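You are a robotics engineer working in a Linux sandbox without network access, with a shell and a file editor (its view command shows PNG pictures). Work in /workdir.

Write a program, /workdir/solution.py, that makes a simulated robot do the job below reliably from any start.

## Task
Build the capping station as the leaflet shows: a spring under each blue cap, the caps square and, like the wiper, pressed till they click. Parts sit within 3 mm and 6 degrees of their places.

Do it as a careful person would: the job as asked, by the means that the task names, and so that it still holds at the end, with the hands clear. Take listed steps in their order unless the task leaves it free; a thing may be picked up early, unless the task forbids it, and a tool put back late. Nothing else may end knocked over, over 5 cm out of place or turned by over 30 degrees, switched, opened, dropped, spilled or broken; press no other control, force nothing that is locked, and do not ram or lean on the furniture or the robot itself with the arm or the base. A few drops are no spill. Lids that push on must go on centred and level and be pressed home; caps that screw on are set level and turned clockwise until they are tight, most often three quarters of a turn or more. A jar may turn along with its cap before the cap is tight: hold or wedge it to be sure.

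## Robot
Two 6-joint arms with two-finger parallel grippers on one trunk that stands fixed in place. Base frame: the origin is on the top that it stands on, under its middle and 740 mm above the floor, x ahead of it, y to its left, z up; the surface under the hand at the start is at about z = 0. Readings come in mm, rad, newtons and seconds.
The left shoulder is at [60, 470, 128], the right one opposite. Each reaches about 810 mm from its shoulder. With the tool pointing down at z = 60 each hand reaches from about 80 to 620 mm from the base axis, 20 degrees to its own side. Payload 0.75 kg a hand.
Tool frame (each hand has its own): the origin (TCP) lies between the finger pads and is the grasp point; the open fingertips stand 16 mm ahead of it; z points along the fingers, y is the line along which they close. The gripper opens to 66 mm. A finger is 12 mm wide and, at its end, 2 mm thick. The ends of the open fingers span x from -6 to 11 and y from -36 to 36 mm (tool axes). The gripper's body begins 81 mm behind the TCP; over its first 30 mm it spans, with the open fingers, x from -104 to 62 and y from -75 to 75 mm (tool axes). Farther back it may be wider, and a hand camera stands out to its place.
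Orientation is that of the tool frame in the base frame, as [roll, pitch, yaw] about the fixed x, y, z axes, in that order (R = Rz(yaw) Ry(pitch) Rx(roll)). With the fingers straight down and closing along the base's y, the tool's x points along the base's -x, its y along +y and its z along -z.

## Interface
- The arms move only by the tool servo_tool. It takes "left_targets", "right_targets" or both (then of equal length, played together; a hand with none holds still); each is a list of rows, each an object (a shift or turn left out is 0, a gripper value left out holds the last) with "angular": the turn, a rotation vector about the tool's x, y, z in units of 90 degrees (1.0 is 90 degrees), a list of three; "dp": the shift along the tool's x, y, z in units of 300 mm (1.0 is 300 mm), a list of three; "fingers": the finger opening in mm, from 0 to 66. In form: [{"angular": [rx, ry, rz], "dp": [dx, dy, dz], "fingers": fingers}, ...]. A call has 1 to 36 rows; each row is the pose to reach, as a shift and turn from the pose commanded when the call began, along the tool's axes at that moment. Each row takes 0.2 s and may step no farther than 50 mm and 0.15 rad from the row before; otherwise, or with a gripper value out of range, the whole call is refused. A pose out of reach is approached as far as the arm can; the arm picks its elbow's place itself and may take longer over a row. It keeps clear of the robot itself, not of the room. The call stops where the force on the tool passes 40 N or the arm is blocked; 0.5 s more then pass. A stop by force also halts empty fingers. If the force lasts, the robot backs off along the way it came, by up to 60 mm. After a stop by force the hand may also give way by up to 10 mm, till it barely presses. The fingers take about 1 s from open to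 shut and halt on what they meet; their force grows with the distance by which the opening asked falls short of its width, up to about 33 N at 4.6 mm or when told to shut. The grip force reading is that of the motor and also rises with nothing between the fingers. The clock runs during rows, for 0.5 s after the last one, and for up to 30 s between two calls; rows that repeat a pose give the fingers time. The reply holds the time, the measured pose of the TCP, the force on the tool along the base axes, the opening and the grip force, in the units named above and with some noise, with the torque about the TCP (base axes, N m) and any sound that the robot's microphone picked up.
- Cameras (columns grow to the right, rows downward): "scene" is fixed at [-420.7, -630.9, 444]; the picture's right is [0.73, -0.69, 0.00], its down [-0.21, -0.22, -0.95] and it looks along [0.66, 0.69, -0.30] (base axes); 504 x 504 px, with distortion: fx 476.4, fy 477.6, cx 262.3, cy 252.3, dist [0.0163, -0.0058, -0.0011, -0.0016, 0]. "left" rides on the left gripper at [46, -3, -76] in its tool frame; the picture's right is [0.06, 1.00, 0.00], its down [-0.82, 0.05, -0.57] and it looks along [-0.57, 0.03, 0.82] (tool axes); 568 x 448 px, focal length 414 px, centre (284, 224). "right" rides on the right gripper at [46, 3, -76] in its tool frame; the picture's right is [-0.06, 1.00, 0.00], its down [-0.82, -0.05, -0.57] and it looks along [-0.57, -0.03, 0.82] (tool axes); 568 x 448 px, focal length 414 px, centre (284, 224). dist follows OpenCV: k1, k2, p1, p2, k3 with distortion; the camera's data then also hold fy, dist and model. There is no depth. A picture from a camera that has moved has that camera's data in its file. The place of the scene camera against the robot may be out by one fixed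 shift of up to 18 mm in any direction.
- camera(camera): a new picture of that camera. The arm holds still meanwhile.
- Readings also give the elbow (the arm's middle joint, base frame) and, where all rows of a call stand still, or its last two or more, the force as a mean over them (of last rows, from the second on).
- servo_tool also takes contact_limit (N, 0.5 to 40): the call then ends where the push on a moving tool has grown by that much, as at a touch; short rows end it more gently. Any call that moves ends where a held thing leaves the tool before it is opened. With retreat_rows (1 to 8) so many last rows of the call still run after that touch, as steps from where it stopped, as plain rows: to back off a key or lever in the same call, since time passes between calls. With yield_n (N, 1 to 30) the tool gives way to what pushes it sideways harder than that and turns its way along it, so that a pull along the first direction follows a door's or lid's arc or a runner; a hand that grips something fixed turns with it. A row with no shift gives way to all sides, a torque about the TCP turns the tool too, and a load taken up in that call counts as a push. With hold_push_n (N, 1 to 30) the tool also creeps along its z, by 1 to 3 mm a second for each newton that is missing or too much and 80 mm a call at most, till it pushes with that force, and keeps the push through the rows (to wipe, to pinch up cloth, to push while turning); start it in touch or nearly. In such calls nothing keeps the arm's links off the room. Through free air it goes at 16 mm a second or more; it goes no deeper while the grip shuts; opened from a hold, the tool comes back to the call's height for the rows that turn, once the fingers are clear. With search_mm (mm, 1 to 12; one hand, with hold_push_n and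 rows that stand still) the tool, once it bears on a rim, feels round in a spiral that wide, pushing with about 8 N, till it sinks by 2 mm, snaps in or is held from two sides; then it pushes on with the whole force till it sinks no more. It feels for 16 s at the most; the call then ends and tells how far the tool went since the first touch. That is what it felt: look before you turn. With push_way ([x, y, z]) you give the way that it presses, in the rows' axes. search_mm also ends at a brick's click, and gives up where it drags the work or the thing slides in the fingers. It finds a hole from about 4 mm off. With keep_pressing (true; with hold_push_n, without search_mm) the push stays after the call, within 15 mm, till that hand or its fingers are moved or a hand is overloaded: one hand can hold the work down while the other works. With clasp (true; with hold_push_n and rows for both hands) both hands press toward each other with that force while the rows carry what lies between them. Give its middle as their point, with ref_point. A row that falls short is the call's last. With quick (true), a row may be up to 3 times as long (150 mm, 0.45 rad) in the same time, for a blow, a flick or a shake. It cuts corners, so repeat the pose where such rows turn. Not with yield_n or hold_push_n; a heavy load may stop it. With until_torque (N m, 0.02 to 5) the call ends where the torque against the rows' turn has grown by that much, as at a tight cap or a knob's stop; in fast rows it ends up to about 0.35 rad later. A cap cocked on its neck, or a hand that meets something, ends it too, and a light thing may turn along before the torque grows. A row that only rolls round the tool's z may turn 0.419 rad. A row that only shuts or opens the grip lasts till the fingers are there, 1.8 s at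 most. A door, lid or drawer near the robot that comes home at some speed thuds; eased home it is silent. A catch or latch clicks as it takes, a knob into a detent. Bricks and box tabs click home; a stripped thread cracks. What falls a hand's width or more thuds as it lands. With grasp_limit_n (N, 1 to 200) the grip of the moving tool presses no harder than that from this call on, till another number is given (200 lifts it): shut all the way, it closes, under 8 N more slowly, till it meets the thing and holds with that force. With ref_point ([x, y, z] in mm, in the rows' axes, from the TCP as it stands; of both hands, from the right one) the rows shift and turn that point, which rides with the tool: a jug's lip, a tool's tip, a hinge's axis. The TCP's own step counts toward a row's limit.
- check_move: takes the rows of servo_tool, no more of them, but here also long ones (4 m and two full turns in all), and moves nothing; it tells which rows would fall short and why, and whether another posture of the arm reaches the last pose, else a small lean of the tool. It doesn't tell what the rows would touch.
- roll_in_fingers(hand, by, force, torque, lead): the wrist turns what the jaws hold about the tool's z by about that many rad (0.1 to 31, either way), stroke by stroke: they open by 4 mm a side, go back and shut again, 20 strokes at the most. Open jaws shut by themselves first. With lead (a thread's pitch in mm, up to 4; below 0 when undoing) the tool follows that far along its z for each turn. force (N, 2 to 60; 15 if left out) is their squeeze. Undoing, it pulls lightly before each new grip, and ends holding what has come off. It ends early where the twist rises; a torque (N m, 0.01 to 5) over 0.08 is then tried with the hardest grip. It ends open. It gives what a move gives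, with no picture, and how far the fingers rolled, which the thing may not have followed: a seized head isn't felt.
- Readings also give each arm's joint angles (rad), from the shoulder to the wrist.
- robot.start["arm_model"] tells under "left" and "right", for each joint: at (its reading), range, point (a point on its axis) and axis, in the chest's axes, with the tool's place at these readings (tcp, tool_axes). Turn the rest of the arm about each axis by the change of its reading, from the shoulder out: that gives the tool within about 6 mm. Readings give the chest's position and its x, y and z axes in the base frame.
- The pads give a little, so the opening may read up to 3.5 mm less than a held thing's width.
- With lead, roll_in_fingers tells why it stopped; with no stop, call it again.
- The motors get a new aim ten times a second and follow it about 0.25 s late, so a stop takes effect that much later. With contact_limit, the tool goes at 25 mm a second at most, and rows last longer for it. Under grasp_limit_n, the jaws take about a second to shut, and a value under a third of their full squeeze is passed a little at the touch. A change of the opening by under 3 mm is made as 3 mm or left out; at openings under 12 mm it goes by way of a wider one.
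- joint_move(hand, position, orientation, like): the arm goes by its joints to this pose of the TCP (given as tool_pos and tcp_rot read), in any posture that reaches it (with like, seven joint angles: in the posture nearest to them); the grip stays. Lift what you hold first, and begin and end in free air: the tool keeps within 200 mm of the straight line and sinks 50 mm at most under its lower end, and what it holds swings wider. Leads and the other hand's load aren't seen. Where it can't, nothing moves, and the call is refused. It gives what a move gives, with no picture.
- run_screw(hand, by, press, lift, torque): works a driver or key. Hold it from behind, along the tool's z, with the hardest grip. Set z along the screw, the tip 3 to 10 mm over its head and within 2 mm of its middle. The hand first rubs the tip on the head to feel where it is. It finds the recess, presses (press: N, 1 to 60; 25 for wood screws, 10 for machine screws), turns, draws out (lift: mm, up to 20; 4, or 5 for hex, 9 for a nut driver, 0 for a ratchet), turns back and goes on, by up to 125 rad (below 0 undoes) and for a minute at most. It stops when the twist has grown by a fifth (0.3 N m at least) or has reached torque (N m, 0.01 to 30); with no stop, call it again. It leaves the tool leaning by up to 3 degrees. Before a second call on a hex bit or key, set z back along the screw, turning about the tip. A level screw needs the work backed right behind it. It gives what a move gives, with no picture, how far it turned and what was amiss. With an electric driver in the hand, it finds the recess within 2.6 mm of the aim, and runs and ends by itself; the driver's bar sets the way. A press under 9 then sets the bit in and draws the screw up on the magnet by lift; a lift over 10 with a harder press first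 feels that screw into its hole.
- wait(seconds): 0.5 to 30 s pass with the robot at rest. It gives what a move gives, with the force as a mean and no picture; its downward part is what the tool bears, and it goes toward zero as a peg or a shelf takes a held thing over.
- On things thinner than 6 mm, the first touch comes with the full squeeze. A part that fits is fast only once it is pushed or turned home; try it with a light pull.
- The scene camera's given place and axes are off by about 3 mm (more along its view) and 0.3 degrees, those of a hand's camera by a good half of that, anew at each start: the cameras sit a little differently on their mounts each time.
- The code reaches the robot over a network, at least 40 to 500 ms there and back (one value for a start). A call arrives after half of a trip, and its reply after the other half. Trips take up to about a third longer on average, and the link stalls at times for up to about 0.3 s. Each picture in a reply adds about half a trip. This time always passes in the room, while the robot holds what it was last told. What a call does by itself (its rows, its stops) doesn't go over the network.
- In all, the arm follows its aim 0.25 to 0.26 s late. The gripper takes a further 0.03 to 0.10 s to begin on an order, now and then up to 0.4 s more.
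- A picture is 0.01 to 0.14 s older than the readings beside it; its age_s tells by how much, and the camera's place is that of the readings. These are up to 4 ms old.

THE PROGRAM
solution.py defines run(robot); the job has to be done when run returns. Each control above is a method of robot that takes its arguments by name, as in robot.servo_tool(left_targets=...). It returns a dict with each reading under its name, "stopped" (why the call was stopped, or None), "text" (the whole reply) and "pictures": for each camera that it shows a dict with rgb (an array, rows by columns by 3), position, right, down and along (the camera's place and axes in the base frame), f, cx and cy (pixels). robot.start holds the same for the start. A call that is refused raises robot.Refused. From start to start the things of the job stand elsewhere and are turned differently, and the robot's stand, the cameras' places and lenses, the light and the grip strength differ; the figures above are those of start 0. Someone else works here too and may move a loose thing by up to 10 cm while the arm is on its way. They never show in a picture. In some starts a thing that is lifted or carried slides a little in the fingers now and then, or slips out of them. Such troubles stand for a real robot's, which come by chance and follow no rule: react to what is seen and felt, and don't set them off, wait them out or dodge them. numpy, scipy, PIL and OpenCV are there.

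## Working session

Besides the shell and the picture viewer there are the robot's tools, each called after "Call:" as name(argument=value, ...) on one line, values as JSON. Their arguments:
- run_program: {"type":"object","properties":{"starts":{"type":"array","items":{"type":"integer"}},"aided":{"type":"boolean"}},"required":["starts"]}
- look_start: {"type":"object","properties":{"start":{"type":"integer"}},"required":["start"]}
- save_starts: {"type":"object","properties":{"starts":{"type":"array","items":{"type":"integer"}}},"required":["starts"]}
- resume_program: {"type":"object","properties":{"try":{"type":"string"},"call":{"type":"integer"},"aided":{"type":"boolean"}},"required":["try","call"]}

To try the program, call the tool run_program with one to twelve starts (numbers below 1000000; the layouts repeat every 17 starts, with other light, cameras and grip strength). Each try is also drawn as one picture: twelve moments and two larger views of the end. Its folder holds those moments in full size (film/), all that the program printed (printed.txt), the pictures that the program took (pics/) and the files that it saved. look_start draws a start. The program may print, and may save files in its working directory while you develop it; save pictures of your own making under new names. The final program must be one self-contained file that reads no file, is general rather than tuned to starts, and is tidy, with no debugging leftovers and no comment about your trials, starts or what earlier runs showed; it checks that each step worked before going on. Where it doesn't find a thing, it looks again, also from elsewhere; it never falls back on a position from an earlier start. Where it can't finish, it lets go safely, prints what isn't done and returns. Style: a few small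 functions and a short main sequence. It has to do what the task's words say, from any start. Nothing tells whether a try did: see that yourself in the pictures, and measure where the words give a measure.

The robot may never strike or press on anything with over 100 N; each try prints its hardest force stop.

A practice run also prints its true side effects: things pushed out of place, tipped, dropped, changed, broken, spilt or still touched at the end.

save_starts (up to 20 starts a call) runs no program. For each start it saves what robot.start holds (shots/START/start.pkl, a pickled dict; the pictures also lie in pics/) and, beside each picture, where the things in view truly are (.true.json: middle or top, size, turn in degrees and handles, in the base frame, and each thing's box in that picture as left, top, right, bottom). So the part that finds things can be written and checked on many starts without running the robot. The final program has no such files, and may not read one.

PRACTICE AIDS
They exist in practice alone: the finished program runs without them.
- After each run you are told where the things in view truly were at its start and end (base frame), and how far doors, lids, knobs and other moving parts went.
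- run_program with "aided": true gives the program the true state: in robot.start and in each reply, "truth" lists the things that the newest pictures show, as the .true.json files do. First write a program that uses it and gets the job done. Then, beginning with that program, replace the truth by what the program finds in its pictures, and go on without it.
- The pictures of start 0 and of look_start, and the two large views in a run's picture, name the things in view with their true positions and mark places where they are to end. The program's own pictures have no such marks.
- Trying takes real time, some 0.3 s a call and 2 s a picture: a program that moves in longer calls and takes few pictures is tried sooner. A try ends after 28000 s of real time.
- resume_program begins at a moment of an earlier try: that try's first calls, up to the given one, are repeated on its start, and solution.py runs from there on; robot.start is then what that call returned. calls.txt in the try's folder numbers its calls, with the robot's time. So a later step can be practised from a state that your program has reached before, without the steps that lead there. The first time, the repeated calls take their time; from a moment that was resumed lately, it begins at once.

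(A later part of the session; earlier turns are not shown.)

```bash
cd /workdir; cat src/h_detect.py src/i_station0.py
```

```text
# ---------------------------------------------------------------- finding things in pictures

GRID = np.mgrid[:PICTURE[1]:2, :PICTURE[0]:2][::-1].transpose(1, 2, 0)
Hint = collections.namedtuple("Hint", "colour spot size")
Guess = collections.namedtuple("Guess", "score match part")


def coloured(view, colour):
    return view.free & (cv2.inRange(np.dstack(view.colours[:3]), *colour) > 0)


def find_sides(views):
    """The least and the greatest y of the table."""
    tops = [cv2.erode(view.colours[3].astype(np.uint8), np.ones((9, 9)))[::2, ::2] > 0 for view in views]
    return np.percentile(np.vstack([view.ground(GRID[top]) for view, top in zip(views, tops)])[:, 1], (0.1, 99.9))


def find_leaflet(views, plate):
    """The leaflet's stand, from the white sheet's lower edge: the one edge that all views put in the same place."""
    points = np.vstack([np.zeros((0, 3))] + [view.ground(outline[view.shows(outline + 6) & view.shows(outline - 6)])
                                            for view in views for outline in blobs(coloured(view, WHITE), 5000, 9)])
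    points = points[(points[:, 0] > plate[0, 3] + 90) & (points[:, 0] < 800)]
    votes = [(np.convolve(np.histogram(apply(about_z(-yaw), points)[:, 0], 1000, (0, 1000))[0], np.ones(5), "same"), yaw)
             for yaw in deg(np.arange(-25, 25, 0.5))]
    counts, yaw = max(votes, key=lambda vote: vote[0].max())
    if counts.max() < 150:
        raise Trouble("the leaflet was not found")
    edge = apply(inv(about_z(yaw) @ shift(counts.argmax())), points)
    seen = np.histogram(edge[abs(edge[:, 0]) < 3, 1], 300, (-600, 600))[0] > 0
    cover = np.convolve(seen, np.ones(LEAFLET_WIDTH // 4), "same")
    middles = 4 * np.nonzero(cover >= cover.max() - 1)[0] - 598
    half = (LEAFLET_WIDTH + np.ptp(middles)) / 2
    return Thing(Shape([prism(LEAFLET_SECTION, -half, half)]),
                 about_z(yaw) @ pose((counts.argmax() - 2, middles.mean(), 0), (np.pi / 2, 0, 0)))


def unexplained(view, room, colour):
    """Where the view shows nothing known that might pass for this colour. Anything that shines may pass for white."""
    points, eye, shiny = view.ground(GRID), view.camera[:3, 3], colour in (WHITE, STEEL)
    details = [p for p in room.plate.shape.prisms[2:] if p["colour"] is colour or shiny and p["colour"] is not WHITE]
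    details += [*frame((127.5, 255.4), 14.5 if colour is WHITE else 0.1, 0, 5.3), *frame((98.5, 223.4), 0.1, 5.3, 10)]
    others = room.fixtures + [part for part in room.parts if shiny or part.kind.colour is colour]
    free = (points[:, 0] > -30) & (points[:, 1] > room.sides[0] + 8) & (norm(points - eye, axis=1) < 600)
    for thing, margin in [(Thing(Shape(details, 99), room.plate.pose), 1.5), *[(other, 3.5) for other in others]]:
        free[free] = ~thing.hides(points[free], eye, margin)
    free = view.free & np.kron(free.reshape(GRID.shape[:2]), np.ones((2, 2), np.uint8))
    return cv2.erode(free, np.ones((3, 3)), borderValue=0) > 0


def hints(view, room, colours):
    """Where the view shows something of these colours that is not yet known."""
    scale, found = FOCUS / (1.1 * view.camera[2, 3]), []
    for colour in colours:
        unknown = unexplained(view, room, colour)
        if colour is STEEL:
            light = np.log(cv2.GaussianBlur(view.rgb.mean(2, dtype=np.float32), (0, 0), 0.5) + 12)
            glints = cv2.morphologyEx(light, cv2.MORPH_TOPHAT, cv2.getStructuringElement(cv2.MORPH_ELLIPSE, (5, 5)))
            glints = cv2.GaussianBlur((glints - 0.08).clip(0, 0.25) * unknown, (0, 0), 3.3 * scale)
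            rows, columns = np.nonzero((glints > 0.027) & (glints == cv2.dilate(glints, np.ones((int(20 * scale),) * 2))))
            found += [Hint(colour, spot, 15) for spot in view.ground(np.c_[columns, rows], 10)]
        else:
            least = (300 if colour is WHITE else 50) * scale ** 2
            patches = [footprint(view.ground(outline, 10))
                       for outline in blobs(coloured(view, colour) & unknown, least, 2 * int(2.5 * scale) + 1)]
            found += [Hint(colour, place[:3, 3] + (0, 0, 10), length) for place, _, length in patches if length < 230]
    return found


def floors(station, view, pixel):
    """The heights of the table, and of the station's wide faces that a thing at this pixel may stand on."""
    def under(face):
        x, y, _ = apply(inv(station.pose), view.ground(pixel, face["high"] + 10)[0])
        return cv2.pointPolygonTest(face["outline"].astype(np.float32), (x, y), True) > -15

    return {0} | {p["high"] for p in station.shape.prisms if np.ptp(p["outline"], axis=0).min() > 30 and under(p)}


def crossing(views, spots):
    """Where the lines of sight from the views to these spots come closest."""
    rays = [spot - view.camera[:3, 3] for view, spot in zip(views, spots)]
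    across = [1.002 * np.eye(3) - np.outer(ray, ray) / (ray @ ray) for ray in rays]
    return np.linalg.solve(sum(across), sum(m @ spot for m, spot in zip(across, spots)))


def judge(kind, place, views, others):
    """How well a part at this pose explains the views, each of which may be a little off."""
    match = np.mean([fit(kind.shape, place, [view], (1, 1, 1, 0.01, 0.01, 0.01), (4, 3), others)[1] for view in views])
    length = np.mean([len(visible_edges(view, kind.shape, place, others)[0]) for view in views]) * kind.shape.step
    return Guess((match - 0.3) * (2 * length) ** 0.25 + 0.1 * kind.upright(place[2, 2]), match, Part(kind, place))


def level_guesses(kind, views, spots, room, others):
    """How the spots, one in each view, are explained by a part that rests on one of its faces."""
    pixel = views[-1].pixels(spots[-1])
    for floor, posture in itertools.product(floors(room.plate, views[-1], pixel), kind.postures):
        lying = rested(kind.shape, posture, floor)
        x, y, z = apply(lying, kind.shape.middle)
        spot, up = views[-1].ground(pixel, z)[0] * (1, 1, 0), abs(posture[2, :3])
        starts = [pose(spot, (0, 0, yaw)) @ shift(-x, -y) @ lying
                  for yaw in np.arange(0, np.pi * (2 - up[2]), 4 / norm(kind.shape.size))]
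        place, _ = locate(kind.shape, starts, views, 22, np.r_[4 - 3 * up, 0.01 + 0.15 * up], others)
        yield judge(kind, rested(kind.shape, place, floor), views, others)


def askew_guess(kind, views, spots, others):
    """How they are explained by a part that lies anyhow. With so much freedom, a match counts for less."""
    middle, spread = crossing(views, spots), (6, 6, 6, 0.3, 0.3, 0.3)
    starts = [pose(middle, turn) @ pose(-kind.shape.middle) for turn in Rotation.random(1500, 0).as_rotvec()]
    starts = [start for start in starts if start[2, 2] > 0 or len(kind.postures) == 4]
    rough = [fit(kind.shape, start, [view], spread, others=others)
             for view in views[-2:] for start in search(kind.shape, starts, view, 20, others, 40)]
    fits = [fit(kind.shape, place, views, spread, (16, 8, 4, 3), others)
            for place, _ in sorted(rough, key=lambda found: -found[1])[:12]]
    best = max((judge(kind, place, views, others) for place, _ in fits), key=lambda guess: guess.score)
    return Guess(best.score - 0.3, best.match - 0.12, best.part)


def identify(hint, views, room):
    """The part that is at a hint, if any. Takes as many of the close views as it needs to be sure."""
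    kinds, others = [kind for kind in KINDS if kind.colour is hint.colour], room.near(hint.spot, 40 + hint.size / 2)
    slack = 25 + 25 * (room.plate.distance(hint.spot)[0] < 10)  # on the station it may lie higher than it seems
    seen, spots, guesses = [], [], []
    for count, view in enumerate(views, 1):
        near = [h.spot for h in hints(view, room, [hint.colour]) if norm(h.spot - hint.spot) < slack + h.size / 2]
        if near:
            seen.append(view)
            spots.append(min(near, key=lambda spot: norm(spot - hint.spot)))
        if count > 2 * len(seen) + 1:
            break
        if near and len(seen) > 1:
            guesses = [guess for kind in kinds for guess in level_guesses(kind, seen, spots, room, others)]
            second, best = sorted(guesses, key=lambda guess: guess.score)[-2:]
            print("    inspected", best.part.kind.name, round(best.match, 2), best.part.middle, best.part.pose[2, :3], len(seen))
            if best.match > 0.72 and best.score > second.score + 0.3:
                return best.part
    if guesses:
        best = max(guesses + [askew_guess(kind, seen, spots, others) for kind in kinds], key=lambda guess: guess.score)
        print("    at last", best.part.kind.name, round(best.match, 2), best.part.middle, best.part.pose[2, :3], len(seen))
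        return best.part if best.match > 0.57 else None
    return None


# ---------------------------------------------------------------- looking round

# Survey poses: swing toward the middle (degrees), distance from the shoulder, height, tilt (degrees).
SURVEY = [(0, 250, 265, 27), (15, 330, 225, 5), (30, 250, 265, 27), (45, 420, 225, 5),
          (72, 420, 225, 5), (90, 250, 265, 27), (60, 250, 265, 27)]
# Looks at the plate: how far along it toward the arm, heading from the arm's own, tilt (both in degrees), distance.
PLATE_LOOKS = [(40, 0, 0, 190), (-40, 0, -20, 170), (0, 80, 0, 170), (0, 155, 10, 200),
               (50, 40, 25, 170), (0, -80, 0, 170), (0, -155, 10, 200), (-40, -30, -10, 230)]
# Looks round a spot (heading, tilt, distance), and close looks at it in the order of their preference (tilt, heading).
NEAR_LOOKS = [(0, 0, 260), (90, 0, 240), (-90, 0, 240), (0, 30, 300), (160, 0, 240)]
CLOSE_LOOKS = list(itertools.product((0, 20, -20, 35), (0, 90, -90, 170, 45, -45, 135, -135)))


class Cell:
    """The two arms, and what they know of the room."""

    def __init__(self, robot):
        self.arms = [Arm(robot, "left"), Arm(robot, "right")]
        self.room, self.calibration = Room(self.arms), Calibration(self.arms)
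        self.lost_at, self.mishaps = None, 0

    def move(self, arm, goal, opening=None):
        """Takes the arm to these joint positions, once the other arm is out of the way."""
        for other in self.arms:
            if other is not arm and other.side * other.now[1, 3] < 400:
                other.follow(self.room.route(other, READY, other.opening))
        arm.follow(self.room.route(arm, goal, arm.opening if opening is None else opening), opening,
                   20 if arm.held else 40)

    def sweep(self, arm, extra_swing=0):
        """Pictures of the arm's half of the table from high above."""
        for swing, out, height, tilt in SURVEY:
            tool = (pose(arm.shoulder * (1, 1, 0), (0, 0, -arm.side * deg(swing + extra_swing)))
                    @ pose((out, 0, height), (0, deg(tilt), 0)) @ DOWN)
            self.move(arm, arm.solve(tool), 66)
            yield arm.look()

    def sight_plate(self, views):
        """Adds the views that show enough of the plate to the calibration."""
        for view in views:
            guess, _ = locate(PLATE, [self.calibration.plate], [view], 30, (4, 4, 4, 0.02, 0.02, 0.02))
            found, match = fit(PLATE, guess, [view], (9, 9, 9, 0.05, 0.05, 0.05), (6, 3))
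            if match > 0.6 and len(visible_edges(view, PLATE, found, ())[0]) > 250:
                self.calibration.add(view, found)
                self.calibration.solve()
        self.room.plate = Thing(PLATE, self.calibration.plate)

    def first_look(self, arm):
        """Sweeps the table till the plate is seen, and calibrates the arm roughly on it."""
        for extra_swing in (0, 14, -8):
            views = list(self.sweep(arm, extra_swing))
            arm.tint = np.median(np.vstack([view.table_tint() for view in views]), axis=0) - TABLE_COLOUR
            fit_mount(arm, views)
            sightings = [(view, *find_plate(view)) for view in views]
            for view, place, match in sightings:
                if match > 0.6:
                    self.calibration.add(view, place)
            if any(match > 0.6 for _, _, match in sightings):
                self.calibration.solve()
                self.sight_plate([view for view, _, match in sightings if match <= 0.6])
                return views
        raise Stuck("the base plate was not found")

    def looks(self, arm, poses):
        """Pictures of spots, each from a heading beside the arm's own, a tilt (both in degrees) and a distance."""
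        for spot, heading, tilt, distance in poses:
            dx, dy, _ = spot - arm.shoulder
            goal = arm.solve(gaze(spot, np.arctan2(dy, dx) + deg(heading), deg(tilt), distance))
            if reachable(goal) and self.room.clearance(arm, goal, 66) > 20:
                try:
                    self.move(arm, goal, 66)
                except Trouble:
                    continue
                yield arm.look()

    def plate_looks(self, arm):
        return self.looks(arm, [(apply(self.room.plate.pose, (0, y * arm.side, 10)), *rest) for y, *rest in PLATE_LOOKS])

    def survey(self):
        """Maps the room, calibrates both arms on the plate, and gives all the views taken."""
        views = [view for arm in self.arms for view in self.first_look(arm)]
        self.room.enclose(find_sides(views), find_leaflet(views, self.room.plate.pose))
        for arm in self.arms:
            for view in self.plate_looks(arm):
                self.sight_plate([view])
                views.append(view)
        self.lost_at = self.room.plate.middle
        return views

    def nearest_first(self, spot):
        return sorted(self.arms, key=lambda arm: norm(spot - arm.shoulder))

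    def views_round(self, spot):
        """Pictures of the surroundings of a spot, and then of everything."""
        arms = self.nearest_first(spot)
        yield from self.looks(arms[0], [(spot * (1, 1, 0), *rest) for rest in NEAR_LOOKS])
        for extra_swing, arm in itertools.product((0, 12), arms):
            yield from self.plate_looks(arm)
            yield from self.sweep(arm, extra_swing)

    def close_views(self, spot, size):
        """Up to four close pictures of a thing of this size, from different sides."""
        poses = [(spot, heading + 20 * (self.mishaps % 4), tilt, 135 + 0.7 * size) for tilt, heading in CLOSE_LOOKS]
        return itertools.islice((view for arm in self.nearest_first(spot) for view in self.looks(arm, poses)), 4)

    def inspect(self, hint):
        """Looks closely at a hint, and notes the part that is there, if any."""
        if part := identify(hint, self.close_views(hint.spot, hint.size), self.room):
            self.room.parts.append(part)
        print("    found", bool(part), "at", hint.spot)

    def look_for(self, kind, count, views):
        """Follows up the hints in the views till so many loose parts of the kind are known. Tells whether they are."""
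        def enough():
            return sum(part.kind is kind for part in self.room.parts) >= count

        views, examined = iter(views), []
        while not enough() and (view := next(views, None)):
            for hint in hints(view, self.room, [kind.colour]):
                if not enough() and all(norm(hint.spot - spot) > 12 for spot in examined):
                    examined.append(hint.spot)
                    self.inspect(hint)
        return enough()

    def forget(self, part):
        """Notes that a part is no longer where it was thought to be."""
        self.room.parts.remove(part)
        self.lost_at = part.middle
```

```bash
cd /workdir; cat src/j_handling.py src/k_build.py
```

```text
# ---------------------------------------------------------------- taking parts and putting them down

PINCH = np.array([3.3, 0, 12.0])  # where the fingers bear on a part, in the tool frame
FINGERTIP = np.array([(8.5, 0, 17.3), (-2, 0, 17.3), (11, 0, 5), (-6, 0, 5)])
RELEASE = 7                       # by how much the fingers open to let go
CARRY = 45                        # the height at which a load clears all loose parts
LEANS = 33, -45                   # tilts of a grasp from which the hand can stand up what lies on its side
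# Ways to fit the fingers into a tight place: aside, higher, and less widely opened.
NUDGES = list(itertools.product((0, 3, -3), (0, 2.5), (18, 11, 6)))
AXES = dict(x=0, y=1, z=2)
Grasp = collections.namedtuple("Grasp", "cost arm part grip width opening")
Rest = collections.namedtuple("Rest", "cost tool")


def pinching(point, heading, tilt, slope=0.0):
    """The tool pose that pinches this point, tilted about the line along which the fingers close, which may slope."""
    return pose(point, (0, 0, heading)) @ about_x(slope) @ about_y(tilt) @ DOWN @ pose(-PINCH)


def above(tool, height):
    """The tool pose, raised if need be till the fingertips are at this height."""
    return shift(z=max(0, height - apply(tool, FINGERTIP)[:, 2].min())) @ tool


def at_pinch(move):
    """The twist about the pinch that makes a move in the tool frame."""
    return twist(pose(-PINCH) @ move @ pose(PINCH))


def slid(grip, move):
    """A grip changed by a twist about the pinch."""
    return pose(PINCH) @ untwist(move) @ pose(-PINCH) @ grip


def strain(arm, *tools):
    """How awkward the poses are for the arm: infinite where one is out of reach."""
    joints = np.array([arm.solve(tool) for tool in tools])
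    if not reachable(joints):
        return np.inf
    room = np.minimum(joints - JOINT_LOW, JOINT_HIGH - joints).min(0)
    return 10 * np.maximum(0.25 - room, 0).sum() + 2 * max(1.1 - joints[0, 2], 0) + 0.1 * abs(joints[0, 5])


def cheapest(options, count=1):
    return sorted((option for option in options if option.cost < np.inf), key=lambda option: option.cost)[:count]


class Hands(Cell):
    """Picks, carries and sets down."""

    def __init__(self, robot):
        super().__init__(robot)
        self.strays = []  # spots beside parts that have been inspected once
        self.taken = []   # tool poses of the grasps tried so far, so that one that fails is not chosen for ever

    def gap(self, arm, tools, openings, part):
        """The least clearance of the hand at these poses."""
        least = np.inf
        for tool, opening in itertools.product(tools, openings):
            if least > 0:
                least = min(least, self.room.clearance(arm, arm.solve(tool), opening, but=part))
        return least

    def grasps(self, arm, part, tilts):
        """The ways in which the hand can take the part as it lies."""
        kind, tried, floor = part.kind, [], apply(part.pose, part.shape.corners)[:, 2].min()
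        for turn, (axis, width), sign, tilt in itertools.product(kind.turns, kind.widths.items(), (1, -1), tilts):
            dx, dy, dz = sign * (part.pose @ turn)[:3, AXES[axis]]
            middle = apply(part.pose, part.shape.middle if axis == "z" else (0, 0, kind.height))
            lowest = above(pinching(middle, np.arctan2(-dx, dy), deg(tilt), np.arcsin(dz.clip(-1, 1))), floor + 1.5)
            if abs(dz) > 0.6 or any(abs(lowest - other).max() < 0.02 for other in tried):
                continue
            tried.append(lowest)
            repeats = sum((abs(twist(inv(lowest) @ other)) < (5, 5, 5, 0.2, 0.2, 0.3)).all() for other in self.taken)
            cost = strain(arm, lowest, lowest @ shift(z=-45), shift(z=CARRY) @ lowest)
            cost += abs(tilt) / 15 + 12 * abs(dz) + 2 * repeats
            for aside, higher, spare in NUDGES if cost < np.inf else ():
                tool = shift(z=higher) @ lowest @ shift(aside)
                gap = self.gap(arm, [tool @ shift(z=-back) for back in (0, 15, 45)], [width + spare], part)
                if gap < -12:
                    break
                if gap > 0.8 and width + spare <= 66:
                    cost += abs(aside) + higher + (18 - spare) / 4 + 2 / gap
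                    yield Grasp(cost, arm, part, inv(tool) @ part.pose, width, width + spare)
                    break

    def placing(self, grasp, tool):
        """What it costs to come down to this pose, let go and leave upward."""
        way = [shift(z=up) @ tool for up in (1.5, 12, CARRY)]
        cost = strain(grasp.arm, *way)
        if cost < np.inf:
            gap = self.gap(grasp.arm, way, [grasp.width, grasp.width + RELEASE], grasp.part)
            cost += 3 / gap if gap > 0.5 else np.inf
        return Rest(cost, tool)

    def see(self, arm, part):
        """Looks at a part that should lie under the hand, notes its pose, and makes sure of its surroundings."""
        view, up = arm.look(), abs(part.pose[2, :3])
        found, match = locate(part.shape, [part.pose], [view], 25, np.r_[3 - 2.3 * up, 0.005 + 0.1 * up],
                              self.room.near(part.middle, 100, but=part))
        print("    see", part.kind.name, round(match, 2), twist(inv(part.pose) @ found) * (1, 1, 1, 57, 57, 57))
        gone = match < 0.45 or norm((found - part.pose)[:3, 3]) > 10
        if not gone:
            part.pose = found
        strays = [hint for hint in hints(view, self.room, COLOURS) if part.distance(hint.spot)[0] < 30 + hint.size / 2
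                  and all(norm(hint.spot - spot) > 12 for spot in self.strays)]
        if gone or strays:
            print("    strays", strays)
            for other in self.room.parts[:]:
                if other is part or any(hint.colour is other.kind.colour and other.distance(hint.spot)[0] < hint.size
                                        for hint in strays):
                    self.room.parts.remove(other)
            self.lost_at = part.middle
            for hint in strays:
                self.strays.append(hint.spot)
                self.inspect(hint)
            raise Trouble(f"the {part.kind.name} or something beside it has moved")

    def pick(self, grasp):
        arm, part = grasp.arm, grasp.part
        back = shift(z=apply(grasp.grip, part.shape.corners)[:, 2].min() - FINGERTIP[0, 2] - 6)
        tool = part.pose @ inv(grasp.grip)
        self.taken.append(tool)
        self.move(arm, arm.solve(tool @ shift(z=-20) @ back), grasp.opening)
        for attempt in range(3):
            self.see(arm, part)
            tool = part.pose @ inv(grasp.grip)
            if attempt and norm((tool @ back - arm.now)[:3, 3]) < 2.2:
                break
            arm.settle(tool @ back, tool, PINCH, 1.0)
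        arm.reach(tool, PINCH)
        arm.held, part.grip = grasp, grasp.grip
        arm.fingers(0, part.kind.squeeze)
        miss = at_pinch(inv(arm.now) @ tool)
        part.grip = slid(grasp.grip, miss * (1, 0, 1, 0, 1, part.kind.round))
        print("    at grasp", miss * (1, 1, 1, 57, 57, 57), "opening", arm.opening)
        if not -(7 if part.kind is PAD else 3.5) < arm.opening - grasp.width < 2:
            self.let_go(arm)
            self.forget(part)
            raise Trouble(f"the fingers missed the {part.kind.name}")
        arm.rise(CARRY)

    def regard(self, view):
        """Notes how the held part sits in the fingers. Tells whether that is about as it was."""
        part, others = view.arm.held.part, [self.room.plate]
        part.pose = view.tool @ part.grip
        if part.kind.colour is STEEL:  # from so near, one coil passes for the next
            return True

        def unmoved(place):
            change = at_pinch(inv(view.tool) @ place @ inv(part.grip))
            return norm(change[:3]) < 2.5 and norm(change[3:]) < 0.07

        shape, spread = part.squeezed(view.opening), np.r_[0.8 + 0.4 * abs(part.grip[2, :3]), 0.02 + 0.03 * abs(part.grip[1, :3])]
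        slides = [view.tool @ slid(part.grip, (0, 0, drop, 0, swing, 0))
                  for drop in range(-8, 9, 2) for swing in np.arange(-0.5, 0.51, 0.05)]
        fits = [fit(shape, guess, [view], spread, (5, 3), others)
                for guess in [part.pose] + search(shape, slides, view, 32, others, 6)]
        found, match = max(fits, key=lambda f: f[1] + 0.08 * unmoved(f[0]))
        print("    in hand", round(match, 2), at_pinch(inv(view.tool) @ found @ inv(part.grip)) * (1, 1, 1, 57, 57, 57), round(fits[0][1], 2), view.opening)
        steady, part.pose, part.grip = unmoved(found), found, inv(view.tool) @ found
        return steady

    def hover(self, arm, options, height):
        """Takes the held part over the cheapest of the places that suit its grip. Gives the view there, and the place."""
        for _ in range(3):
            rests = cheapest(options(arm.held, arm.held.part.grip))
            if not rests:
                break
            self.move(arm, arm.solve(shift(z=height) @ rests[0].tool))
            view = arm.look()
            if self.regard(view):
                return view, rests[0].tool
        raise Trouble(f"the {arm.held.part.kind.name} cannot be put down as it is held")

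    def let_go(self, arm):
        grasp = arm.held
        arm.relax()
        grasp.part.pose, arm.held = arm.now @ grasp.part.grip, None
        arm.fingers(min(max(grasp.width, arm.opening) + RELEASE, 66))
        arm.rise(42)

    def free_spots(self, part):
        """Places on the table with room for the part and the fingers, those best for both arms first."""
        spots = np.array([(x, y, 5.0) for x in range(60, 460, 15) for y in range(-330, 331, 15)])
        spare = np.min([thing.distance(spots) for thing in self.room.things(but=part)], axis=0) - norm(part.shape.size) / 2
        far = np.max([norm(spots - arm.shoulder, axis=1) for arm in self.arms], axis=0)
        costs = np.maximum(far - 520, 0) / 25 + np.maximum(45 - spare, 0) / 8
        chosen = []
        for k in np.argsort(costs):
            if spare[k] > 12 and len(chosen) < 8 and all(norm(spots[k] - spot) > 40 for _, spot in chosen):
                chosen.append((costs[k], spots[k]))
        return chosen

    def rests(self, grasp, grip, spots):
        """The ways to put the part down on a free spot, first those in which it is nearest to upright."""
        found, shape = [], grasp.part.shape
        for axis, sign in itertools.product(range(3), (1, -1)):
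            ux, uy, uz = sign * grip[:3, axis]
            tilt, toppled = np.arctan2(ux, -uz), 1 if axis < 2 else 0 if grasp.part.kind.upright(sign) else 2
            if abs(uy) > 0.5 or abs(tilt) > deg(65):
                continue
            for (cost, spot), heading, ease in itertools.product(spots, np.arange(12) * np.pi / 6, (0, 8, 16)):
                tool = pinching(spot, heading, tilt - np.sign(tilt) * deg(ease))
                tool = pose((spot - apply(tool @ grip, shape.middle)) * (1, 1, 0)) @ tool
                tool = above(shift(z=-apply(tool @ grip, shape.corners)[:, 2].min()) @ tool, 0.5)
                drop = apply(tool @ grip, shape.corners)[:, 2].min()
                found.append(Rest(cost + 30 * toppled + ease / 6 + drop + strain(grasp.arm, tool), tool))
        for cost, tool in cheapest(found, None):
            cost += self.placing(grasp, tool).cost
            if cost < np.inf:
                yield Rest(cost, tool)

    def can_stand_up(self, part, place):
        """Whether the part, laid down so, is upright or leaves the hand room to stand it up."""
        part.pose = rested(part.shape, place)
        return part.kind.upright(part.pose[2, 2]) or any(
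            part.kind.upright(-grasp.grip[2, 2]) for arm in self.arms for grasp in self.grasps(arm, part, LEANS))

    def put_down(self, arm, tool):
        """Lowers the held part to this pose, or till it touches, and lets go."""
        with contextlib.suppress(Trouble):
            arm.glide(shift(z=-1) @ tool, 2, contact_limit=8)
        self.let_go(arm)

    def set_aside(self, arm):
        """Puts the held part down where it is easier to take, and has it looked at afresh."""
        part = arm.held.part

        def options(grasp, grip):
            return [Rest(cost + 10 * (not self.can_stand_up(part, tool @ grip)), tool)
                    for cost, tool in itertools.islice(self.rests(grasp, grip, self.free_spots(part)), 24)]

        self.put_down(arm, self.hover(arm, options, CARRY)[1])
        self.forget(part)

    def plan_relay(self, parts):
        """The best grasp by which to take one of the parts to a better place."""
        plans = []
        for part in parts:
            spots = self.free_spots(part)
            for arm, tilt in itertools.product(self.arms, (0, -15, 15, -30, *LEANS)):
                plans += [grasp._replace(cost=grasp.cost + rest.cost)
                          for grasp in cheapest(self.grasps(arm, part, [tilt]), 4)
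                          for rest in itertools.islice(self.rests(grasp, grasp.grip, spots), 4)]
        return next(iter(cheapest(plans)), None)

    def recover(self, arm):
        """Frees the hand after a mishap."""
        with contextlib.suppress(Trouble):
            arm.relax()
            if arm.held:
                arm.fingers(0, arm.held.part.kind.squeeze)
        if arm.held and arm.opening < 4:
            arm.held.part.pose = arm.now @ arm.held.part.grip
            self.forget(arm.held.part)
            arm.held = None
        if arm.now[2, 3] < 110:
            arm.rise(35)
        if arm.held:
            self.set_aside(arm)

    def withdraw(self, arm):
        """Lets go of anything that the hand holds, and raises the arm clear."""
        with contextlib.suppress(Trouble):
            self.recover(arm)
        with contextlib.suppress(Trouble):
            if arm.held:
                self.put_down(arm, shift(z=-apply(arm.now, arm.held.part.outline())[:, 2].min()) @ arm.now)
            self.move(arm, READY, 66)


# ---------------------------------------------------------------- building the station

class Builder(Hands):
    """Fits the parts to the station."""

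    def __init__(self, robot):
        super().__init__(robot)
        self.to_do = list(STEPS)

    def needed(self, kind):
        return sum(step[0] is kind for step in self.to_do)

    def get_ready(self):
        views = self.survey()
        for kind in KINDS:
            self.look_for(kind, self.needed(kind) or 1, views)
        return True

    def find_missing(self):
        for kind in KINDS:
            if not self.look_for(kind, self.needed(kind), self.views_round(self.lost_at)):
                raise Stuck(f"a {kind.name} was not found")

    def seatings(self, grasp, grip, seat):
        """The ways in which the part, held so, can go on its seat."""
        return [self.placing(grasp, self.room.plate.pose @ seat @ turn @ inv(grip)) for turn in grasp.part.kind.turns]

    def plan_seating(self, parts, seat):
        """The best grasp that takes one of the parts straight to the seat."""
        for tilts in ((0,), (-15, 15)):
            for plan in cheapest(grasp._replace(cost=grasp.cost + rest.cost)
                                 for part in parts if part.pose[2, 2] > 0.9 for arm in self.arms
                                 for grasp in cheapest(self.grasps(arm, part, tilts), 4)
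                                 for rest in self.seatings(grasp, grasp.grip, seat)):
                return plan
        return None

    def seat_in(self, view, part, seat):
        """The pose that the held part is to take, as this view shows the station."""
        station = self.room.plate
        found, match = fit(station.shape, station.pose, [view], (0.6, 0.6, 0.5, 0.002, 0.002, 0.003), (5, 3), [part])
        print("    station", round(match, 2), twist(inv(station.pose) @ found) * (1, 1, 1, 57, 57, 57))
        goal = (found if match > 0.4 else station.pose) @ seat
        turn = yaw_of(inv(goal) @ part.pose)
        return goal @ about_z(turn if part.kind.round else np.pi * round(turn / np.pi))

    def lower(self, arm, tool):
        """Lowers the held part onto its seat, stirring where it catches. Gives how far the tool stays above its pose."""
        point, kind = arm.held.part.grip[:3, 3], arm.held.part.kind

        def height():
            return apply(arm.now - tool, point)[2]

        arm.settle(shift(z=kind.depth + 2.5) @ tool, tool, point, 0.55)
        for target in (*np.arange(kind.depth - 3.5, 1, -4.5), -0.5 if kind.clicks else -3):
            arm.glide(shift(z=target) @ tool, 1.2)
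            print("    down", round(target, 1), apply(inv(tool @ arm.held.part.grip) @ arm.now, point), arm.push, arm.clicked)
            for radius in (2.5, 4.5):
                if height() > 2.5 and (arm.push > 3.5 or height() > target + 3.5) and not arm.clicked:
                    arm.stir(radius)
                    print("    stir", radius, apply(inv(tool @ arm.held.part.grip) @ arm.now, point), arm.push, arm.clicked)
            if arm.clicked or arm.push > 3.5 and height() > min(target + 3, 8):
                break
        return height()

    def press_home(self, arm):
        """Presses the held part straight down, harder and harder, till it clicks; if it won't, from higher up."""
        grasp = arm.held
        for force in (14, 20, 28, None, 16, 24, 30):
            if arm.clicked:
                return
            with contextlib.suppress(Trouble):
                if force:
                    arm.press(grasp.part.grip[:3, 3], force)
                else:
                    arm.relax()
                    arm.fingers(grasp.width + 4)
                    arm.rise(3)
                    arm.fingers(0)
            print("    press", force, arm.now[:3, 3], arm.push, arm.clicked)
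        if not arm.clicked:
            print(f"The {grasp.part.kind.name} was pressed down, but no click was heard.")

    def insert(self, arm, seat):
        """Takes the held part to its seat, puts it in and lets go. Gives its intended pose."""
        part, kind = arm.held.part, arm.held.part.kind
        for _ in range(4):
            view, _ = self.hover(arm, functools.partial(self.seatings, seat=seat), kind.depth + 18)
            goal, height, arm.clicked = self.seat_in(view, part, seat), np.inf, False
            with contextlib.suppress(Trouble):
                height = self.lower(arm, goal @ inv(part.grip))
            if arm.clicked or height < 2.5 + kind.clicks and self.regard(arm.look()):
                if kind.clicks:
                    self.press_home(arm)
                self.let_go(arm)
                return goal
            arm.rise(kind.depth + 18)
        raise Trouble(f"the {kind.name} would not go on its seat")

    def seated(self, arm, part):
        """Looks, from several sides if need be, whether the part sits at its pose."""
        arm.fingers(66)
        for view in itertools.chain([arm.look()], self.close_views(part.middle, part.shape.size.max())):
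            found, match = fit(part.shape, part.pose, [view], (0.9, 0.9, 2, 0.04, 0.04, 0.1), (10, 6, 3), [self.room.plate])
            off = twist(inv(part.pose) @ found)
            print("    check", round(match, 2), off * (1, 1, 1, 57, 57, 57))
            if match > 0.55 and (abs(off) < (2, 2, 2.8, 0.08, 0.08, 1 if part.kind.round else 0.08)).all():
                return True
        return False

    def in_the_way(self):
        """The loose parts that stand on the bare plate."""
        return [part for part in self.room.parts if len(self.to_do) == len(STEPS) and part.kind is not GEAR
                and apply(part.pose, part.shape.corners)[:, 2].min() > 3]

    def advance(self):
        """Takes the next part to its seat, or else a part to a better place. Tells whether one is now built in."""
        self.find_missing()
        kind, seat = self.to_do[0]
        parts = [part for part in self.room.parts if part.kind is kind]
        direct = None if self.in_the_way() else self.plan_seating(parts, seat)
        grasp = direct or self.plan_relay(self.in_the_way()) or self.plan_relay(parts)
        if not grasp:
            for part in parts:
                self.forget(part)
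            raise Trouble(f"there is no way to take the {kind.name}")
        arm, part = grasp.arm, grasp.part
        print("    plan", part.kind.name, bool(direct), arm.hand, part.pose[:3, 3], grasp.width, grasp.opening, round(grasp.cost, 1), round(np.degrees(np.arccos(-(part.pose @ inv(grasp.grip))[2, 2].clip(-1, 1)))))
        self.pick(grasp)
        if not direct:
            self.set_aside(arm)
            return False
        part.pose = self.insert(arm, seat)
        if not (self.seated(arm, part) or arm.clicked):
            self.forget(part)
            raise Trouble(f"the {kind.name} does not sit in its place")
        self.room.parts.remove(part)
        self.room.plate = joined(self.room.plate, part)
        self.to_do.pop(0)
        return True

    def persist(self, step):
        """Repeats a step till it tells of success, and frees the hands after each mishap."""
        mishap = None
        for _ in range(14):
            try:
                for arm in self.arms if mishap else ():
                    self.recover(arm)
                mishap = None
                if step():
                    return
            except Trouble as trouble:
                print("Trying again:", trouble)
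                mishap = trouble
                self.mishaps += 1
        raise Stuck(mishap or "too many tries")


def run(robot):
    builder = Builder(robot)
    try:
        builder.persist(builder.get_ready)
        while builder.to_do:
            builder.persist(builder.advance)
        print("The capping station is built.")
    except Stuck as reason:
        print(f"Not finished: {reason}. Still to be fitted:", ", ".join(kind.name for kind, _ in builder.to_do))
    for arm in builder.arms:
        builder.withdraw(arm)
```

```bash
cd /workdir; cat tmp/t66.py; cat dev/drops.py; cat dev/drop.py; cat dev/wrap.py; cat tmp/t37.py; cat dev/mk.sh
```

```text
# identify + plan on the deliberate drops
import sys,time; sys.path.insert(0,'dev'); from drops import *
S.print=lambda *a:0
for i,(name,kind,t,V) in enumerate(drops(sys.argv[2] if len(sys.argv)>2 else '026*')):
    if sys.argv[1] in '01' and i%2!=int(sys.argv[1]) or sys.argv[1] not in '01' and name not in sys.argv[1].split(','): continue
    c=believed('026_start'+name.split('.')[0],V[0].n); spot=t['at']*(1,1,0)+(0,0,10); t0=time.time()
    H=[h for h in hints(V[0],c.room,[kind.colour]) if norm(h.spot-spot)<50+h.size/2]
    part=H and identify(min(H,key=lambda h:norm(h.spot-spot)),iter(V),c.room); t1=time.time()
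    if not part: print(name,kind.name,'not found',len(H)); continue
    c.room.parts.append(part); seat=[s for k,s in STEPS if k is kind][0]
    g=c.plan_seating([part],seat); direct=bool(g); g=g or c.plan_relay([part])
    print(name,kind.name,t['tilt'],'->',f"{np.degrees(np.arccos(part.pose[2,2].clip(-1,1))):.0f} d{norm(part.middle-t['at']):.1f}",direct,g and (g.arm.hand,g.width,g.opening,round(float(g.cost),1),(part.pose@inv(g.grip))[2,:3]),f'{t1-t0:.0f}s {time.time()-t1:.0f}s',flush=True)
from dv import *
def drops(pat='026*'):
    """(name, kind, truth, views) of each deliberate drop"""
    kinds={k.name:k for k in KINDS}
    for d in sorted(glob.glob('/workdir/runs/'+pat)):
        run=d.split('/')[-1]; V=noted(run,lambda e:e['tag'] and e['tag'][0]=='drop'); seen=[]
        for k in sorted({v.tag[1] for v in V}):
            W=[v for v in V if v.tag[1]==k]; t=W[0].tag[3]
            if list(t['centre']) in seen: continue
            seen.append(list(t['centre'])); t=min([u for u in W[-1].truth if u['name']==t['name']] or [t],key=lambda u:norm(np.subtract(u['centre'],t['centre'])))
            G=W[0].note['plate']@inv(shift(*np.round(W[0].note['plate'][:2,3]/25)*25)); t=dict(t,at=apply(G,t['centre']))
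            yield f'{run[9:]}.{k}',kinds[W[0].tag[2]],t,W


_insert = Builder.insert
def _dropping(self, arm, seat):
    """development: from some step on, let each part fall on its way, and picture it"""
    import os
    robot, part = arm.robot, arm.held.part
    if not hasattr(self, 'rng'):
        self.rng = np.random.default_rng(int(abs(robot.start['left_tool_pos'][0] * 1000 + robot.start['right_tool_pos'][1] * 77)))
        self.first, self.drops = self.rng.choice([0, 1, 2, 3, 3, 4, 5, 5, 6, 9, 9, 10]), 0
    if len(STEPS) - len(self.to_do) < self.first: return _insert(self, arm, seat)
    rest = cheapest(self.seatings(arm.held, part.grip, seat))[0]
    path = self.room.route(arm, arm.solve(shift(z=part.kind.depth + 18) @ rest.tool), arm.opening)
    stops = [arm.aim, *map(arm.aim_for, path)]; rows = [r for a, b in zip(stops, stops[1:]) for r in arm.rows(a, b, 20)]
    left = self.rng.choice([0, 0, 15, 30, 50, 80, 130]); far = [norm((arm.forward(r) - arm.forward(rows[-1]))[:2, 3]) for r in rows]
    k = max(1, min(i for i, d in enumerate(far) if d <= left + 0.5) if left else len(rows) - 1)
    arm.send(rows[:k]); at = arm.now @ part.grip; arm.send(rows[k:k + 3] + [rows[min(k + 2, len(rows) - 1)]] * 3, 66); arm.goal = arm.joints; arm.held = None
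    self.room.parts.remove(part); arm.rise(50); names = dict(gear='lift gear', pad='waste ink pad', funnel='spittoon funnel', wiper='nozzle wiper', sled='cap sled', spring='cap spring', cap='nozzle cap')
    known = [p.middle for p in self.room.parts if p.kind is part.kind] + [apply(self.room.plate.pose @ s, part.shape.middle) for k_, s in STEPS[:self.first] if k_ is part.kind]
    t = None
    for view in self.views_round(at[:3, 3]):
        t = min([t for t in robot._last['truth'] if t['name'] == names[part.kind.name] and all(norm(t['centre'] - m) > 8 for m in known)], key=lambda t: norm(t['centre'] - at[:3, 3]), default=None)
        if t: break
    print('    dropped', part.kind.name, left, at[:3, 3], t and (apply(inv(self.room.plate.pose), t['centre']), t['yaw'], t['tilt']))
    if t:
        robot.tag = 'drop', self.drops, part.kind.name, t
        list(self.close_views(np.array(t['centre']) * (1, 1, 0) + (0, 0, 10), part.shape.size.max())); robot.tag = 'after'
        blob = Thing(Shape([rod(part.shape.size.max() / 2, 0, t['foot_top_z'][1])]), shift(*t['centre'][:2])); self.room.fixtures.append(blob)
    self.drops += 1; self.to_do.pop(0)
    if self.drops >= 4 or not self.to_do: raise Stuck('enough drops')
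    raise Trouble('dropped on purpose')
Builder.insert = _dropping
Builder.in_the_way_ = Builder.in_the_way


import builtins, time as _time
_run = run
def run(robot):
    """development: log every call, and stamp printed lines with call number, robot time and processor time"""
    global print
    np.set_printoptions(precision=2, suppress=True, linewidth=220)
    robot = Logged(robot); robot._last = robot.start; robot.tag = 'survey'; clock = [0]; out = open('debug.txt', 'w')
    def print(*a):
        clock[0] = robot._last.get('clock', clock[0])
        if a and str(a[0]).strip() == 'plan': robot.tag = a[1]
        builtins.print(f"[{robot._n} {clock[0]:.0f}s {_time.process_time():.0f}]", *a, file=out, flush=True)
        if not str(a[0]).startswith('    '): builtins.print(robot._n, *a)
    _run(robot)
    import resource; print('    peak MB', resource.getrusage(resource.RUSAGE_SELF).ru_maxrss // 1024)


_look = Arm.look
_cell = Cell.__init__
def _cell_init(self, robot):
    _cell(self, robot); Arm.cell = self
Cell.__init__ = _cell_init
def _noting_look(arm):
    """development: note the program's beliefs beside each picture"""
    import sys
    room, held = arm.cell.room, arm.held
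    arm.robot.note(by=sys._getframe(1).f_code.co_name, hand=arm.hand, arm={k: getattr(arm, k) for k in ('base', 'offsets', 'mount', 'given_mount', 'tint')},
                   plate=room.plate and room.plate.pose, held=held and (held.part.kind.name, held.part.grip, held.grip, held.width),
                   parts=[(p.kind.name, p.pose) for p in room.parts], done=len(STEPS) - len(arm.cell.to_do))
    return _look(arm)
Arm.look = _noting_look
# offline planning and routing check from truth, all layouts
import sys,time; sys.path.insert(0,'/workdir/dev')
from dv import *
def cell(run):
    arms,V,K=calibrated(run); G=gauge(run,K); c=Builder.__new__(Builder); c.arms=list(arms.values()); c.room=room_of(arms,V,K); c.taken=[]; c.to_do=list(STEPS)
    c.room.parts=[Part(KA[t['name']],tpose(G,t)) for t in truths(V) if 'leaf' not in t['name']]
    for p in c.room.parts: p.pose=rested(p.shape,p.pose,max(0,round(apply(p.pose,p.shape.corners)[:,2].min()))*(p.pose[2,2]>.9))
    for a in c.arms: a.joints=READY; a.held=None; a.opening=66
    return c
def go(c,arm,tool,opening):
    t0=time.time()
    try: n=len(c.room.route(arm,arm.solve(tool),opening))
    except Trouble as e: n='FAIL'
    arm.joints=arm.solve(tool); arm.opening=opening
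    return f' route {n} {time.time()-t0:.0f}s' if n=='FAIL' or time.time()-t0>4 else ''
if __name__=='__main__':
 for run in (ALL[int(sys.argv[1])::2] if len(sys.argv[1])==1 else sys.argv[1:]):
  c=cell(run); print(run,flush=True); n=0
  while c.to_do and n<20:
        n+=1; kind,seat=c.to_do[0]; t0=time.time(); parts=[p for p in c.room.parts if p.kind is kind]
        d=None if c.in_the_way() else c.plan_seating(parts,seat); g=d or c.plan_relay(c.in_the_way()) or c.plan_relay(parts)
        if not g: print('  NO PLAN',kind.name,[p.pose[:3,3] for p in parts]); c.to_do.pop(0); continue
        arm,part=g.arm,g.part; tool=part.pose@inv(g.grip); s=f'  {part.kind.name} {bool(d)} {arm.hand} {part.pose[:3,3].round()} w{g.width} o{g.opening} c{g.cost:.1f} tilt{np.degrees(np.arccos(-tool[2,2].clip(-1,1))):.0f} {time.time()-t0:.0f}s'
        r=go(c,arm,tool@shift(z=apply(g.grip,part.shape.corners)[:,2].min()-43.3),g.opening); arm.joints=arm.solve(shift(z=45)@tool); arm.held=g; part.grip=g.grip; arm.opening=g.width
        rest=cheapest(c.seatings(g,g.grip,seat) if d else [Rest(k+10*(not c.can_stand_up(part,t@g.grip)),t) for k,t in itertools.islice(c.rests(g,g.grip,c.free_spots(part)),24)])[0]
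        r+=go(c,arm,shift(z=kind.depth+18 if d else 45)@rest.tool,g.width); arm.held=None; arm.joints=arm.solve(shift(z=42)@rest.tool); arm.opening=66
        if not d or g.cost>5 or r: print(s+r,flush=True)
        part.pose=rest.tool@g.grip
        if d: c.room.parts.remove(part); c.room.plate=joined(c.room.plate,part); c.to_do.pop(0)
        else: part.pose=rested(part.shape,part.pose@(about_y(np.pi) if part.pose[2,2]<-.9 else np.eye(4))); print('      ->',part.pose[:3,3].round(),part.pose[2,:3].round(1))
#!/bin/bash
# mk.sh files... -> solution.py
cd /workdir; cat "$@" > solution.py; python -m py_compile solution.py && wc -l solution.py
```

```bash
cd /workdir; cat dev/dv.py dev/log.py dev/sub.py; ls runs; df -h . | tail -1
```

```text
"""dev helpers: load src as one module, rebuild views from logs, draw."""
import sys,glob,types,numpy as np,cv2,pickle
sys.path.insert(0,'/workdir/dev'); import rd
from PIL import Image
np.set_printoptions(precision=2,suppress=True,linewidth=200)
S=types.ModuleType('S'); sys.modules['S']=S
for f in sorted(glob.glob('/workdir/src/*.py')): exec(compile(open(f).read(),f,'exec'),S.__dict__)
globals().update({k:v for k,v in S.__dict__.items() if not k.startswith('__')})
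def views(run,want=None,arms=None):
    L=rd.load(run); st=L[0]['rep']; arms=arms or {h:S.Kinematics(st,h) for h in('left','right')}; out=[]; last=st
    for e in L[1:]:
        if 'clock' in e['rep']: last=e['rep']
        for cam,p in e['rep']['pictures'].items():
            if cam=='scene' or 'file' not in p or (want and not want(e)): continue
            a=arms[cam]; a.joints=a.backward(S.reading(last,cam)); a.opening=last[cam+'_opening']
            v=S.View(a,rd.rgb(p)); v.tag=e['tag']; v.truth=e['rep'].get('truth'); v.file=p['file']; v.n=e['n']; out.append(v)
    return arms,out
def draw(view,items,s=3,crop=None,others=(),flip=True,gamma=.7,text=None):
    im=cv2.resize((255*(view.rgb/255.)**gamma).astype(np.uint8),None,fx=s,fy=s,interpolation=cv2.INTER_CUBIC); c=None
    for k,(shape,place) in enumerate(items):
        P,uv,nrm=S.visible_edges(view,shape,place,others if k==0 else [])
        if c is None: c=view.pixels(S.apply(place,shape.corners.mean(0))[None])[0]
        for p,n in zip(uv,nrm):
            t=n[::-1]*(1,-1)*.8; a=((p+.5-t)*s-.5)*16; b=((p+.5+t)*s-.5)*16
            cv2.line(im,tuple(a.astype(int)),tuple(b.astype(int)),[(0,255,0),(255,0,255),(0,255,255),(255,255,0)][k%4],1,cv2.LINE_AA,4)
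    if crop:
        c=(c*s).astype(int); x0=int(np.clip(c[0]-crop//2,0,im.shape[1]-crop)); y0=int(np.clip(c[1]-crop//2,0,im.shape[0]-crop)); im=im[y0:y0+crop,x0:x0+crop]
    im=np.ascontiguousarray(im[::-1,::-1] if flip else im)
    if text: cv2.putText(im,text,(3,14),0,.45,(255,255,0),1,cv2.LINE_AA)
    return im
def sheet(ims,cols,out='/workdir/tmp/a.png'):
    ims=list(ims)
    while len(ims)%cols: ims.append(0*ims[0])
    Image.fromarray(np.vstack([np.hstack(ims[i:i+cols]) for i in range(0,len(ims),cols)])).save(out)
def true_pose(t): 
    return S.pose([*t['centre'][:2],t['foot_top_z'][0]],(0,0,np.radians(t.get('yaw',t.get('turn',t.get('yaw_deg',0))))))
def calibrated(run,want=None,redo=False):
    """views of a run with the arms calibrated offline (cached)"""
    import os
    arms,V=views(run); f=f'/workdir/tmp/cal_{run}.pkl'
    if redo or not os.path.exists(f):
        c=S.Cell.__new__(S.Cell); c.arms=list(arms.values()); c.room=S.Room(c.arms); c.calibration=S.Calibration(c.arms)
        for a in c.arms:
            c.sweep=lambda arm,e=0:[v for v in V if v.tag=='survey' and v.arm is arm]; a.opening=c.sweep(a,0)[0].opening; c.first_look(a)
        c.sight_plate([v for v in V if v.tag=='plate'])
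        pickle.dump(dict(plate=c.calibration.plate,sight=[(a.hand,q,m) for a,q,m in c.calibration.sightings],**{h:{k:getattr(a,k) for k in('base','offsets','mount','given_mount','tint')} for h,a in arms.items()}),open(f,'wb'))
    K=pickle.load(open(f,'rb'))
    for h,a in arms.items(): a.__dict__.update(K[h])
    return arms,[v for v in V if not want or want(v)],K
RUNS=['010_start17']+[f'011_start{s}' for s in(18,20,24,27,29,31)]
def truth_of(v):
    """the truth entry that a close-up was aimed at (None if it was moved)"""
    for t in v.truth:
        if t['name']==v.tag[0] and list(t['centre'])==list(v.tag[1]): return t
KN={'lift gear':S.GEAR,'waste ink pad':S.PAD,'spittoon funnel':S.FUNNEL,'nozzle wiper':S.WIPER,'cap sled':S.SLED,'cap spring':S.SPRING,'nozzle cap':S.CAP}
SH={**{k:v.shape for k,v in KN.items()},'peg strip':S.STRIP.shape}
KA={**KN,'peg strip':S.STRIP}
def scatter(x,y,c=None,title='',size=(270,200),xr=None,yr=None):
    w,h=size; im=np.full((h,w,3),255,np.uint8); x=np.asarray(x,float); y=np.asarray(y,float); xr=xr or (x.min(),x.max()+1e-9); yr=yr or (y.min(),y.max()+1e-9)
    X=lambda v:int(25+(v-xr[0])/(xr[1]-xr[0])*(w-32)); Y=lambda v:int(h-16-(v-yr[0])/(yr[1]-yr[0])*(h-34))
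    for v in np.linspace(*yr,5): cv2.line(im,(25,Y(v)),(w,Y(v)),(215,)*3); cv2.putText(im,f'{v:.3g}',(0,Y(v)+3),0,.3,(0,0,0))
    for v in np.linspace(*xr,5): cv2.line(im,(X(v),14),(X(v),h-14),(215,)*3); cv2.putText(im,f'{v:.3g}',(X(v)-14,h-3),0,.3,(0,0,0))
    for i in range(len(x)):
        col=(0,0,0) if c is None else c[i] if np.ndim(c[i]) else (int(128+127*c[i]),int(200*(1-abs(c[i]))),int(128-127*c[i])); cv2.circle(im,(X(x[i]),Y(y[i])),2,tuple(map(int,col)),-1)
    cv2.putText(im,title,(30,11),0,.4,(0,0,0)); return im
ALL=RUNS+['016_start2']+[f'019_start{s}' for s in(38,39,40,42,43,45,47,49,50)]
def truths(V,tags=('survey',)):
    T={}
    for v in V:
        if v.tag in tags:
            for t in v.truth: T[t['name'],tuple(t['centre'])]=t
    return list(T.values())
def gauge(run,K):
    """from the true base frame to the calibrated one (plates stand on a 25 mm grid)"""
    return K['plate']@S.inv(S.shift(*np.round(K['plate'][:2,3]/25)*25))
def room_of(arms,V,K):
    r=S.Room(list(arms.values())); r.plate=S.Thing(S.PLATE,K['plate']); sv=[v for v in V if v.tag=='survey']
    r.enclose(S.find_sides(sv),S.find_leaflet(sv,K['plate'])); return r
def tpose(G,t):
    P=S.pose([*t['centre'][:2],t['foot_top_z'][0]],(0,0,np.radians(t['yaw']+90)))
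    if t['tilt']>45: P=S.pose(t['centre'],(0,0,np.radians(t['yaw']+90)))@S.about_y(np.pi/2)@S.pose(-SH[t['name']].middle)
    return G@P
def noted(run,want=None):
    """views of a run (>= 021) with the program's own beliefs: v.note, v.room"""
    import copy
    L=rd.load(run); st=L[0]['rep']; base={h:S.Kinematics(st,h) for h in('left','right')}; out=[]; last=st; note=None
    kinds={k.name:k for k in S.KINDS}
    for e in L[1:]:
        if e['name']=='note': note=e['kw']; continue
        if 'clock' in e['rep']: last=e['rep']
        for cam,p in e['rep']['pictures'].items():
            if e['name']!='camera' or 'file' not in p or (want and not want(dict(e,by=note['by'],note=note))): continue
            a=copy.copy(base[cam]); a.__dict__.update(note['arm']); a.joints=a.backward(S.reading(last,cam)); a.opening=last[cam+'_opening']
            v=S.View(a,rd.rgb(p)); v.tag=e['tag']; v.truth=e['rep'].get('truth'); v.file=p['file']; v.n=e['n']; v.note=note
            r=v.room=S.Room(list(base.values())); r.sides=(-620,600); r.parts=[S.Part(kinds[k],m) for k,m in note['parts']]
            if note['plate'] is not None:
                r.plate=S.Thing(S.PLATE,note['plate'])
                for kind,seat in S.STEPS[:note['done']]: r.plate=S.joined(r.plate,S.Part(kind,note['plate']@seat))
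            out.append(v)
    return out
def believed(run,n=10**9):
    """a Builder (that cannot move) with the program's beliefs at its last picture before call n"""
    L=rd.load(run); st=L[0]['rep']; c=S.Builder.__new__(S.Builder); c.arms=[S.Kinematics(st,h) for h in('left','right')]; kinds={k.name:k for k in S.KINDS}
    for e in L:
        if e['name']=='note' and e['n']<=n:
            note=e['kw']; [a for a in c.arms if a.hand==note['hand']][0].__dict__.update(note['arm'])
    V=noted(run,lambda e:e['by']=='sweep' and e['n']<40)
    for v in V: v.arm.__dict__.update({k:getattr([a for a in c.arms if a.hand==v.arm.hand][0],k) for k in('base','offsets','mount','tint')})
    r=c.room=S.Room(c.arms); r.plate=S.Thing(S.PLATE,note['plate']); r.enclose(S.find_sides(V),S.find_leaflet(V,note['plate']))
    for kind,seat in S.STEPS[:note['done']]: r.plate=S.joined(r.plate,S.Part(kind,note['plate']@seat))
    r.parts=[S.Part(kinds[k],m) for k,m in note['parts']]; c.taken=[]; c.strays=[]; c.to_do=list(S.STEPS[note['done']:])
    for a in c.arms: a.joints=S.READY; a.held=None; a.opening=66
    return c
import pickle, time
class Logged:
    """Development wrapper: records each call and reply."""
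    def __init__(s, robot, name='log.pkl'):
        s._r=robot; s.Refused=robot.Refused; s.start=robot.start; s._f=open(name,'wb'); s._n=0; s.tag=None
        s._put('start',{},robot.start)
    def _put(s,name,kw,rep):
        rep=dict(rep); rep['pictures']={c:{k:v for k,v in p.items() if k!='rgb'} for c,p in rep.get('pictures',{}).items()}
        pickle.dump(dict(n=s._n,name=name,kw=kw,rep=rep,tag=s.tag),s._f); s._f.flush(); s._n+=1
    def note(s,**kw):
        pickle.dump(dict(n=s._n,name='note',kw=kw,rep={'pictures':{}},tag=s.tag),s._f); s._f.flush()
    def __getattr__(s,name):
        fn=getattr(s._r,name)
        def call(**kw):
            rep=fn(**kw); s._last=rep; s._put(name,kw,rep); return rep
        return call
def sub(f,a,b):
    f='/workdir/src/'+f if '/' not in f else f
    s=open(f).read(); assert s.count(a)==1,(f,s.count(a),a); open(f,'w').write(s.replace(a,b))
002_start1
003_start0
004_start0
005_start0
006_start0
008_start0
009_start0
010_start17
011_start18
011_start20
011_start24
011_start27
011_start29
011_start31
012_start17
013_start17
014_start0
015_start0
016_start0
016_start2
016_start3
016_start7
017_start0
018_start0
018_start3
019_start38
019_start39
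019_start40
019_start42
019_start43
019_start45
019_start47
019_start49
019_start50
020_start0
020_start14
021_start103
021_start104
021_start105
021_start106
021_start107
021_start108
021_start109
021_start110
021_start111
021_start112
021_start113
021_start114
022_start0
023_start0
024_start119
024_start120
024_start123
024_start124
024_start125
024_start126
024_start127
024_start129
024_start130
024_start131
025_start206
025_start207
025_start209
025_start210
025_start212
025_start213
025_start214
025_start217
025_start218
025_start219
025_start220
026_start0
026_start1
026_start11
026_start217
026_start219
026_start3
026_start4
026_start7
026_start8
026_start9
/dev/vda        252G  4.1G   78G   6% /
```

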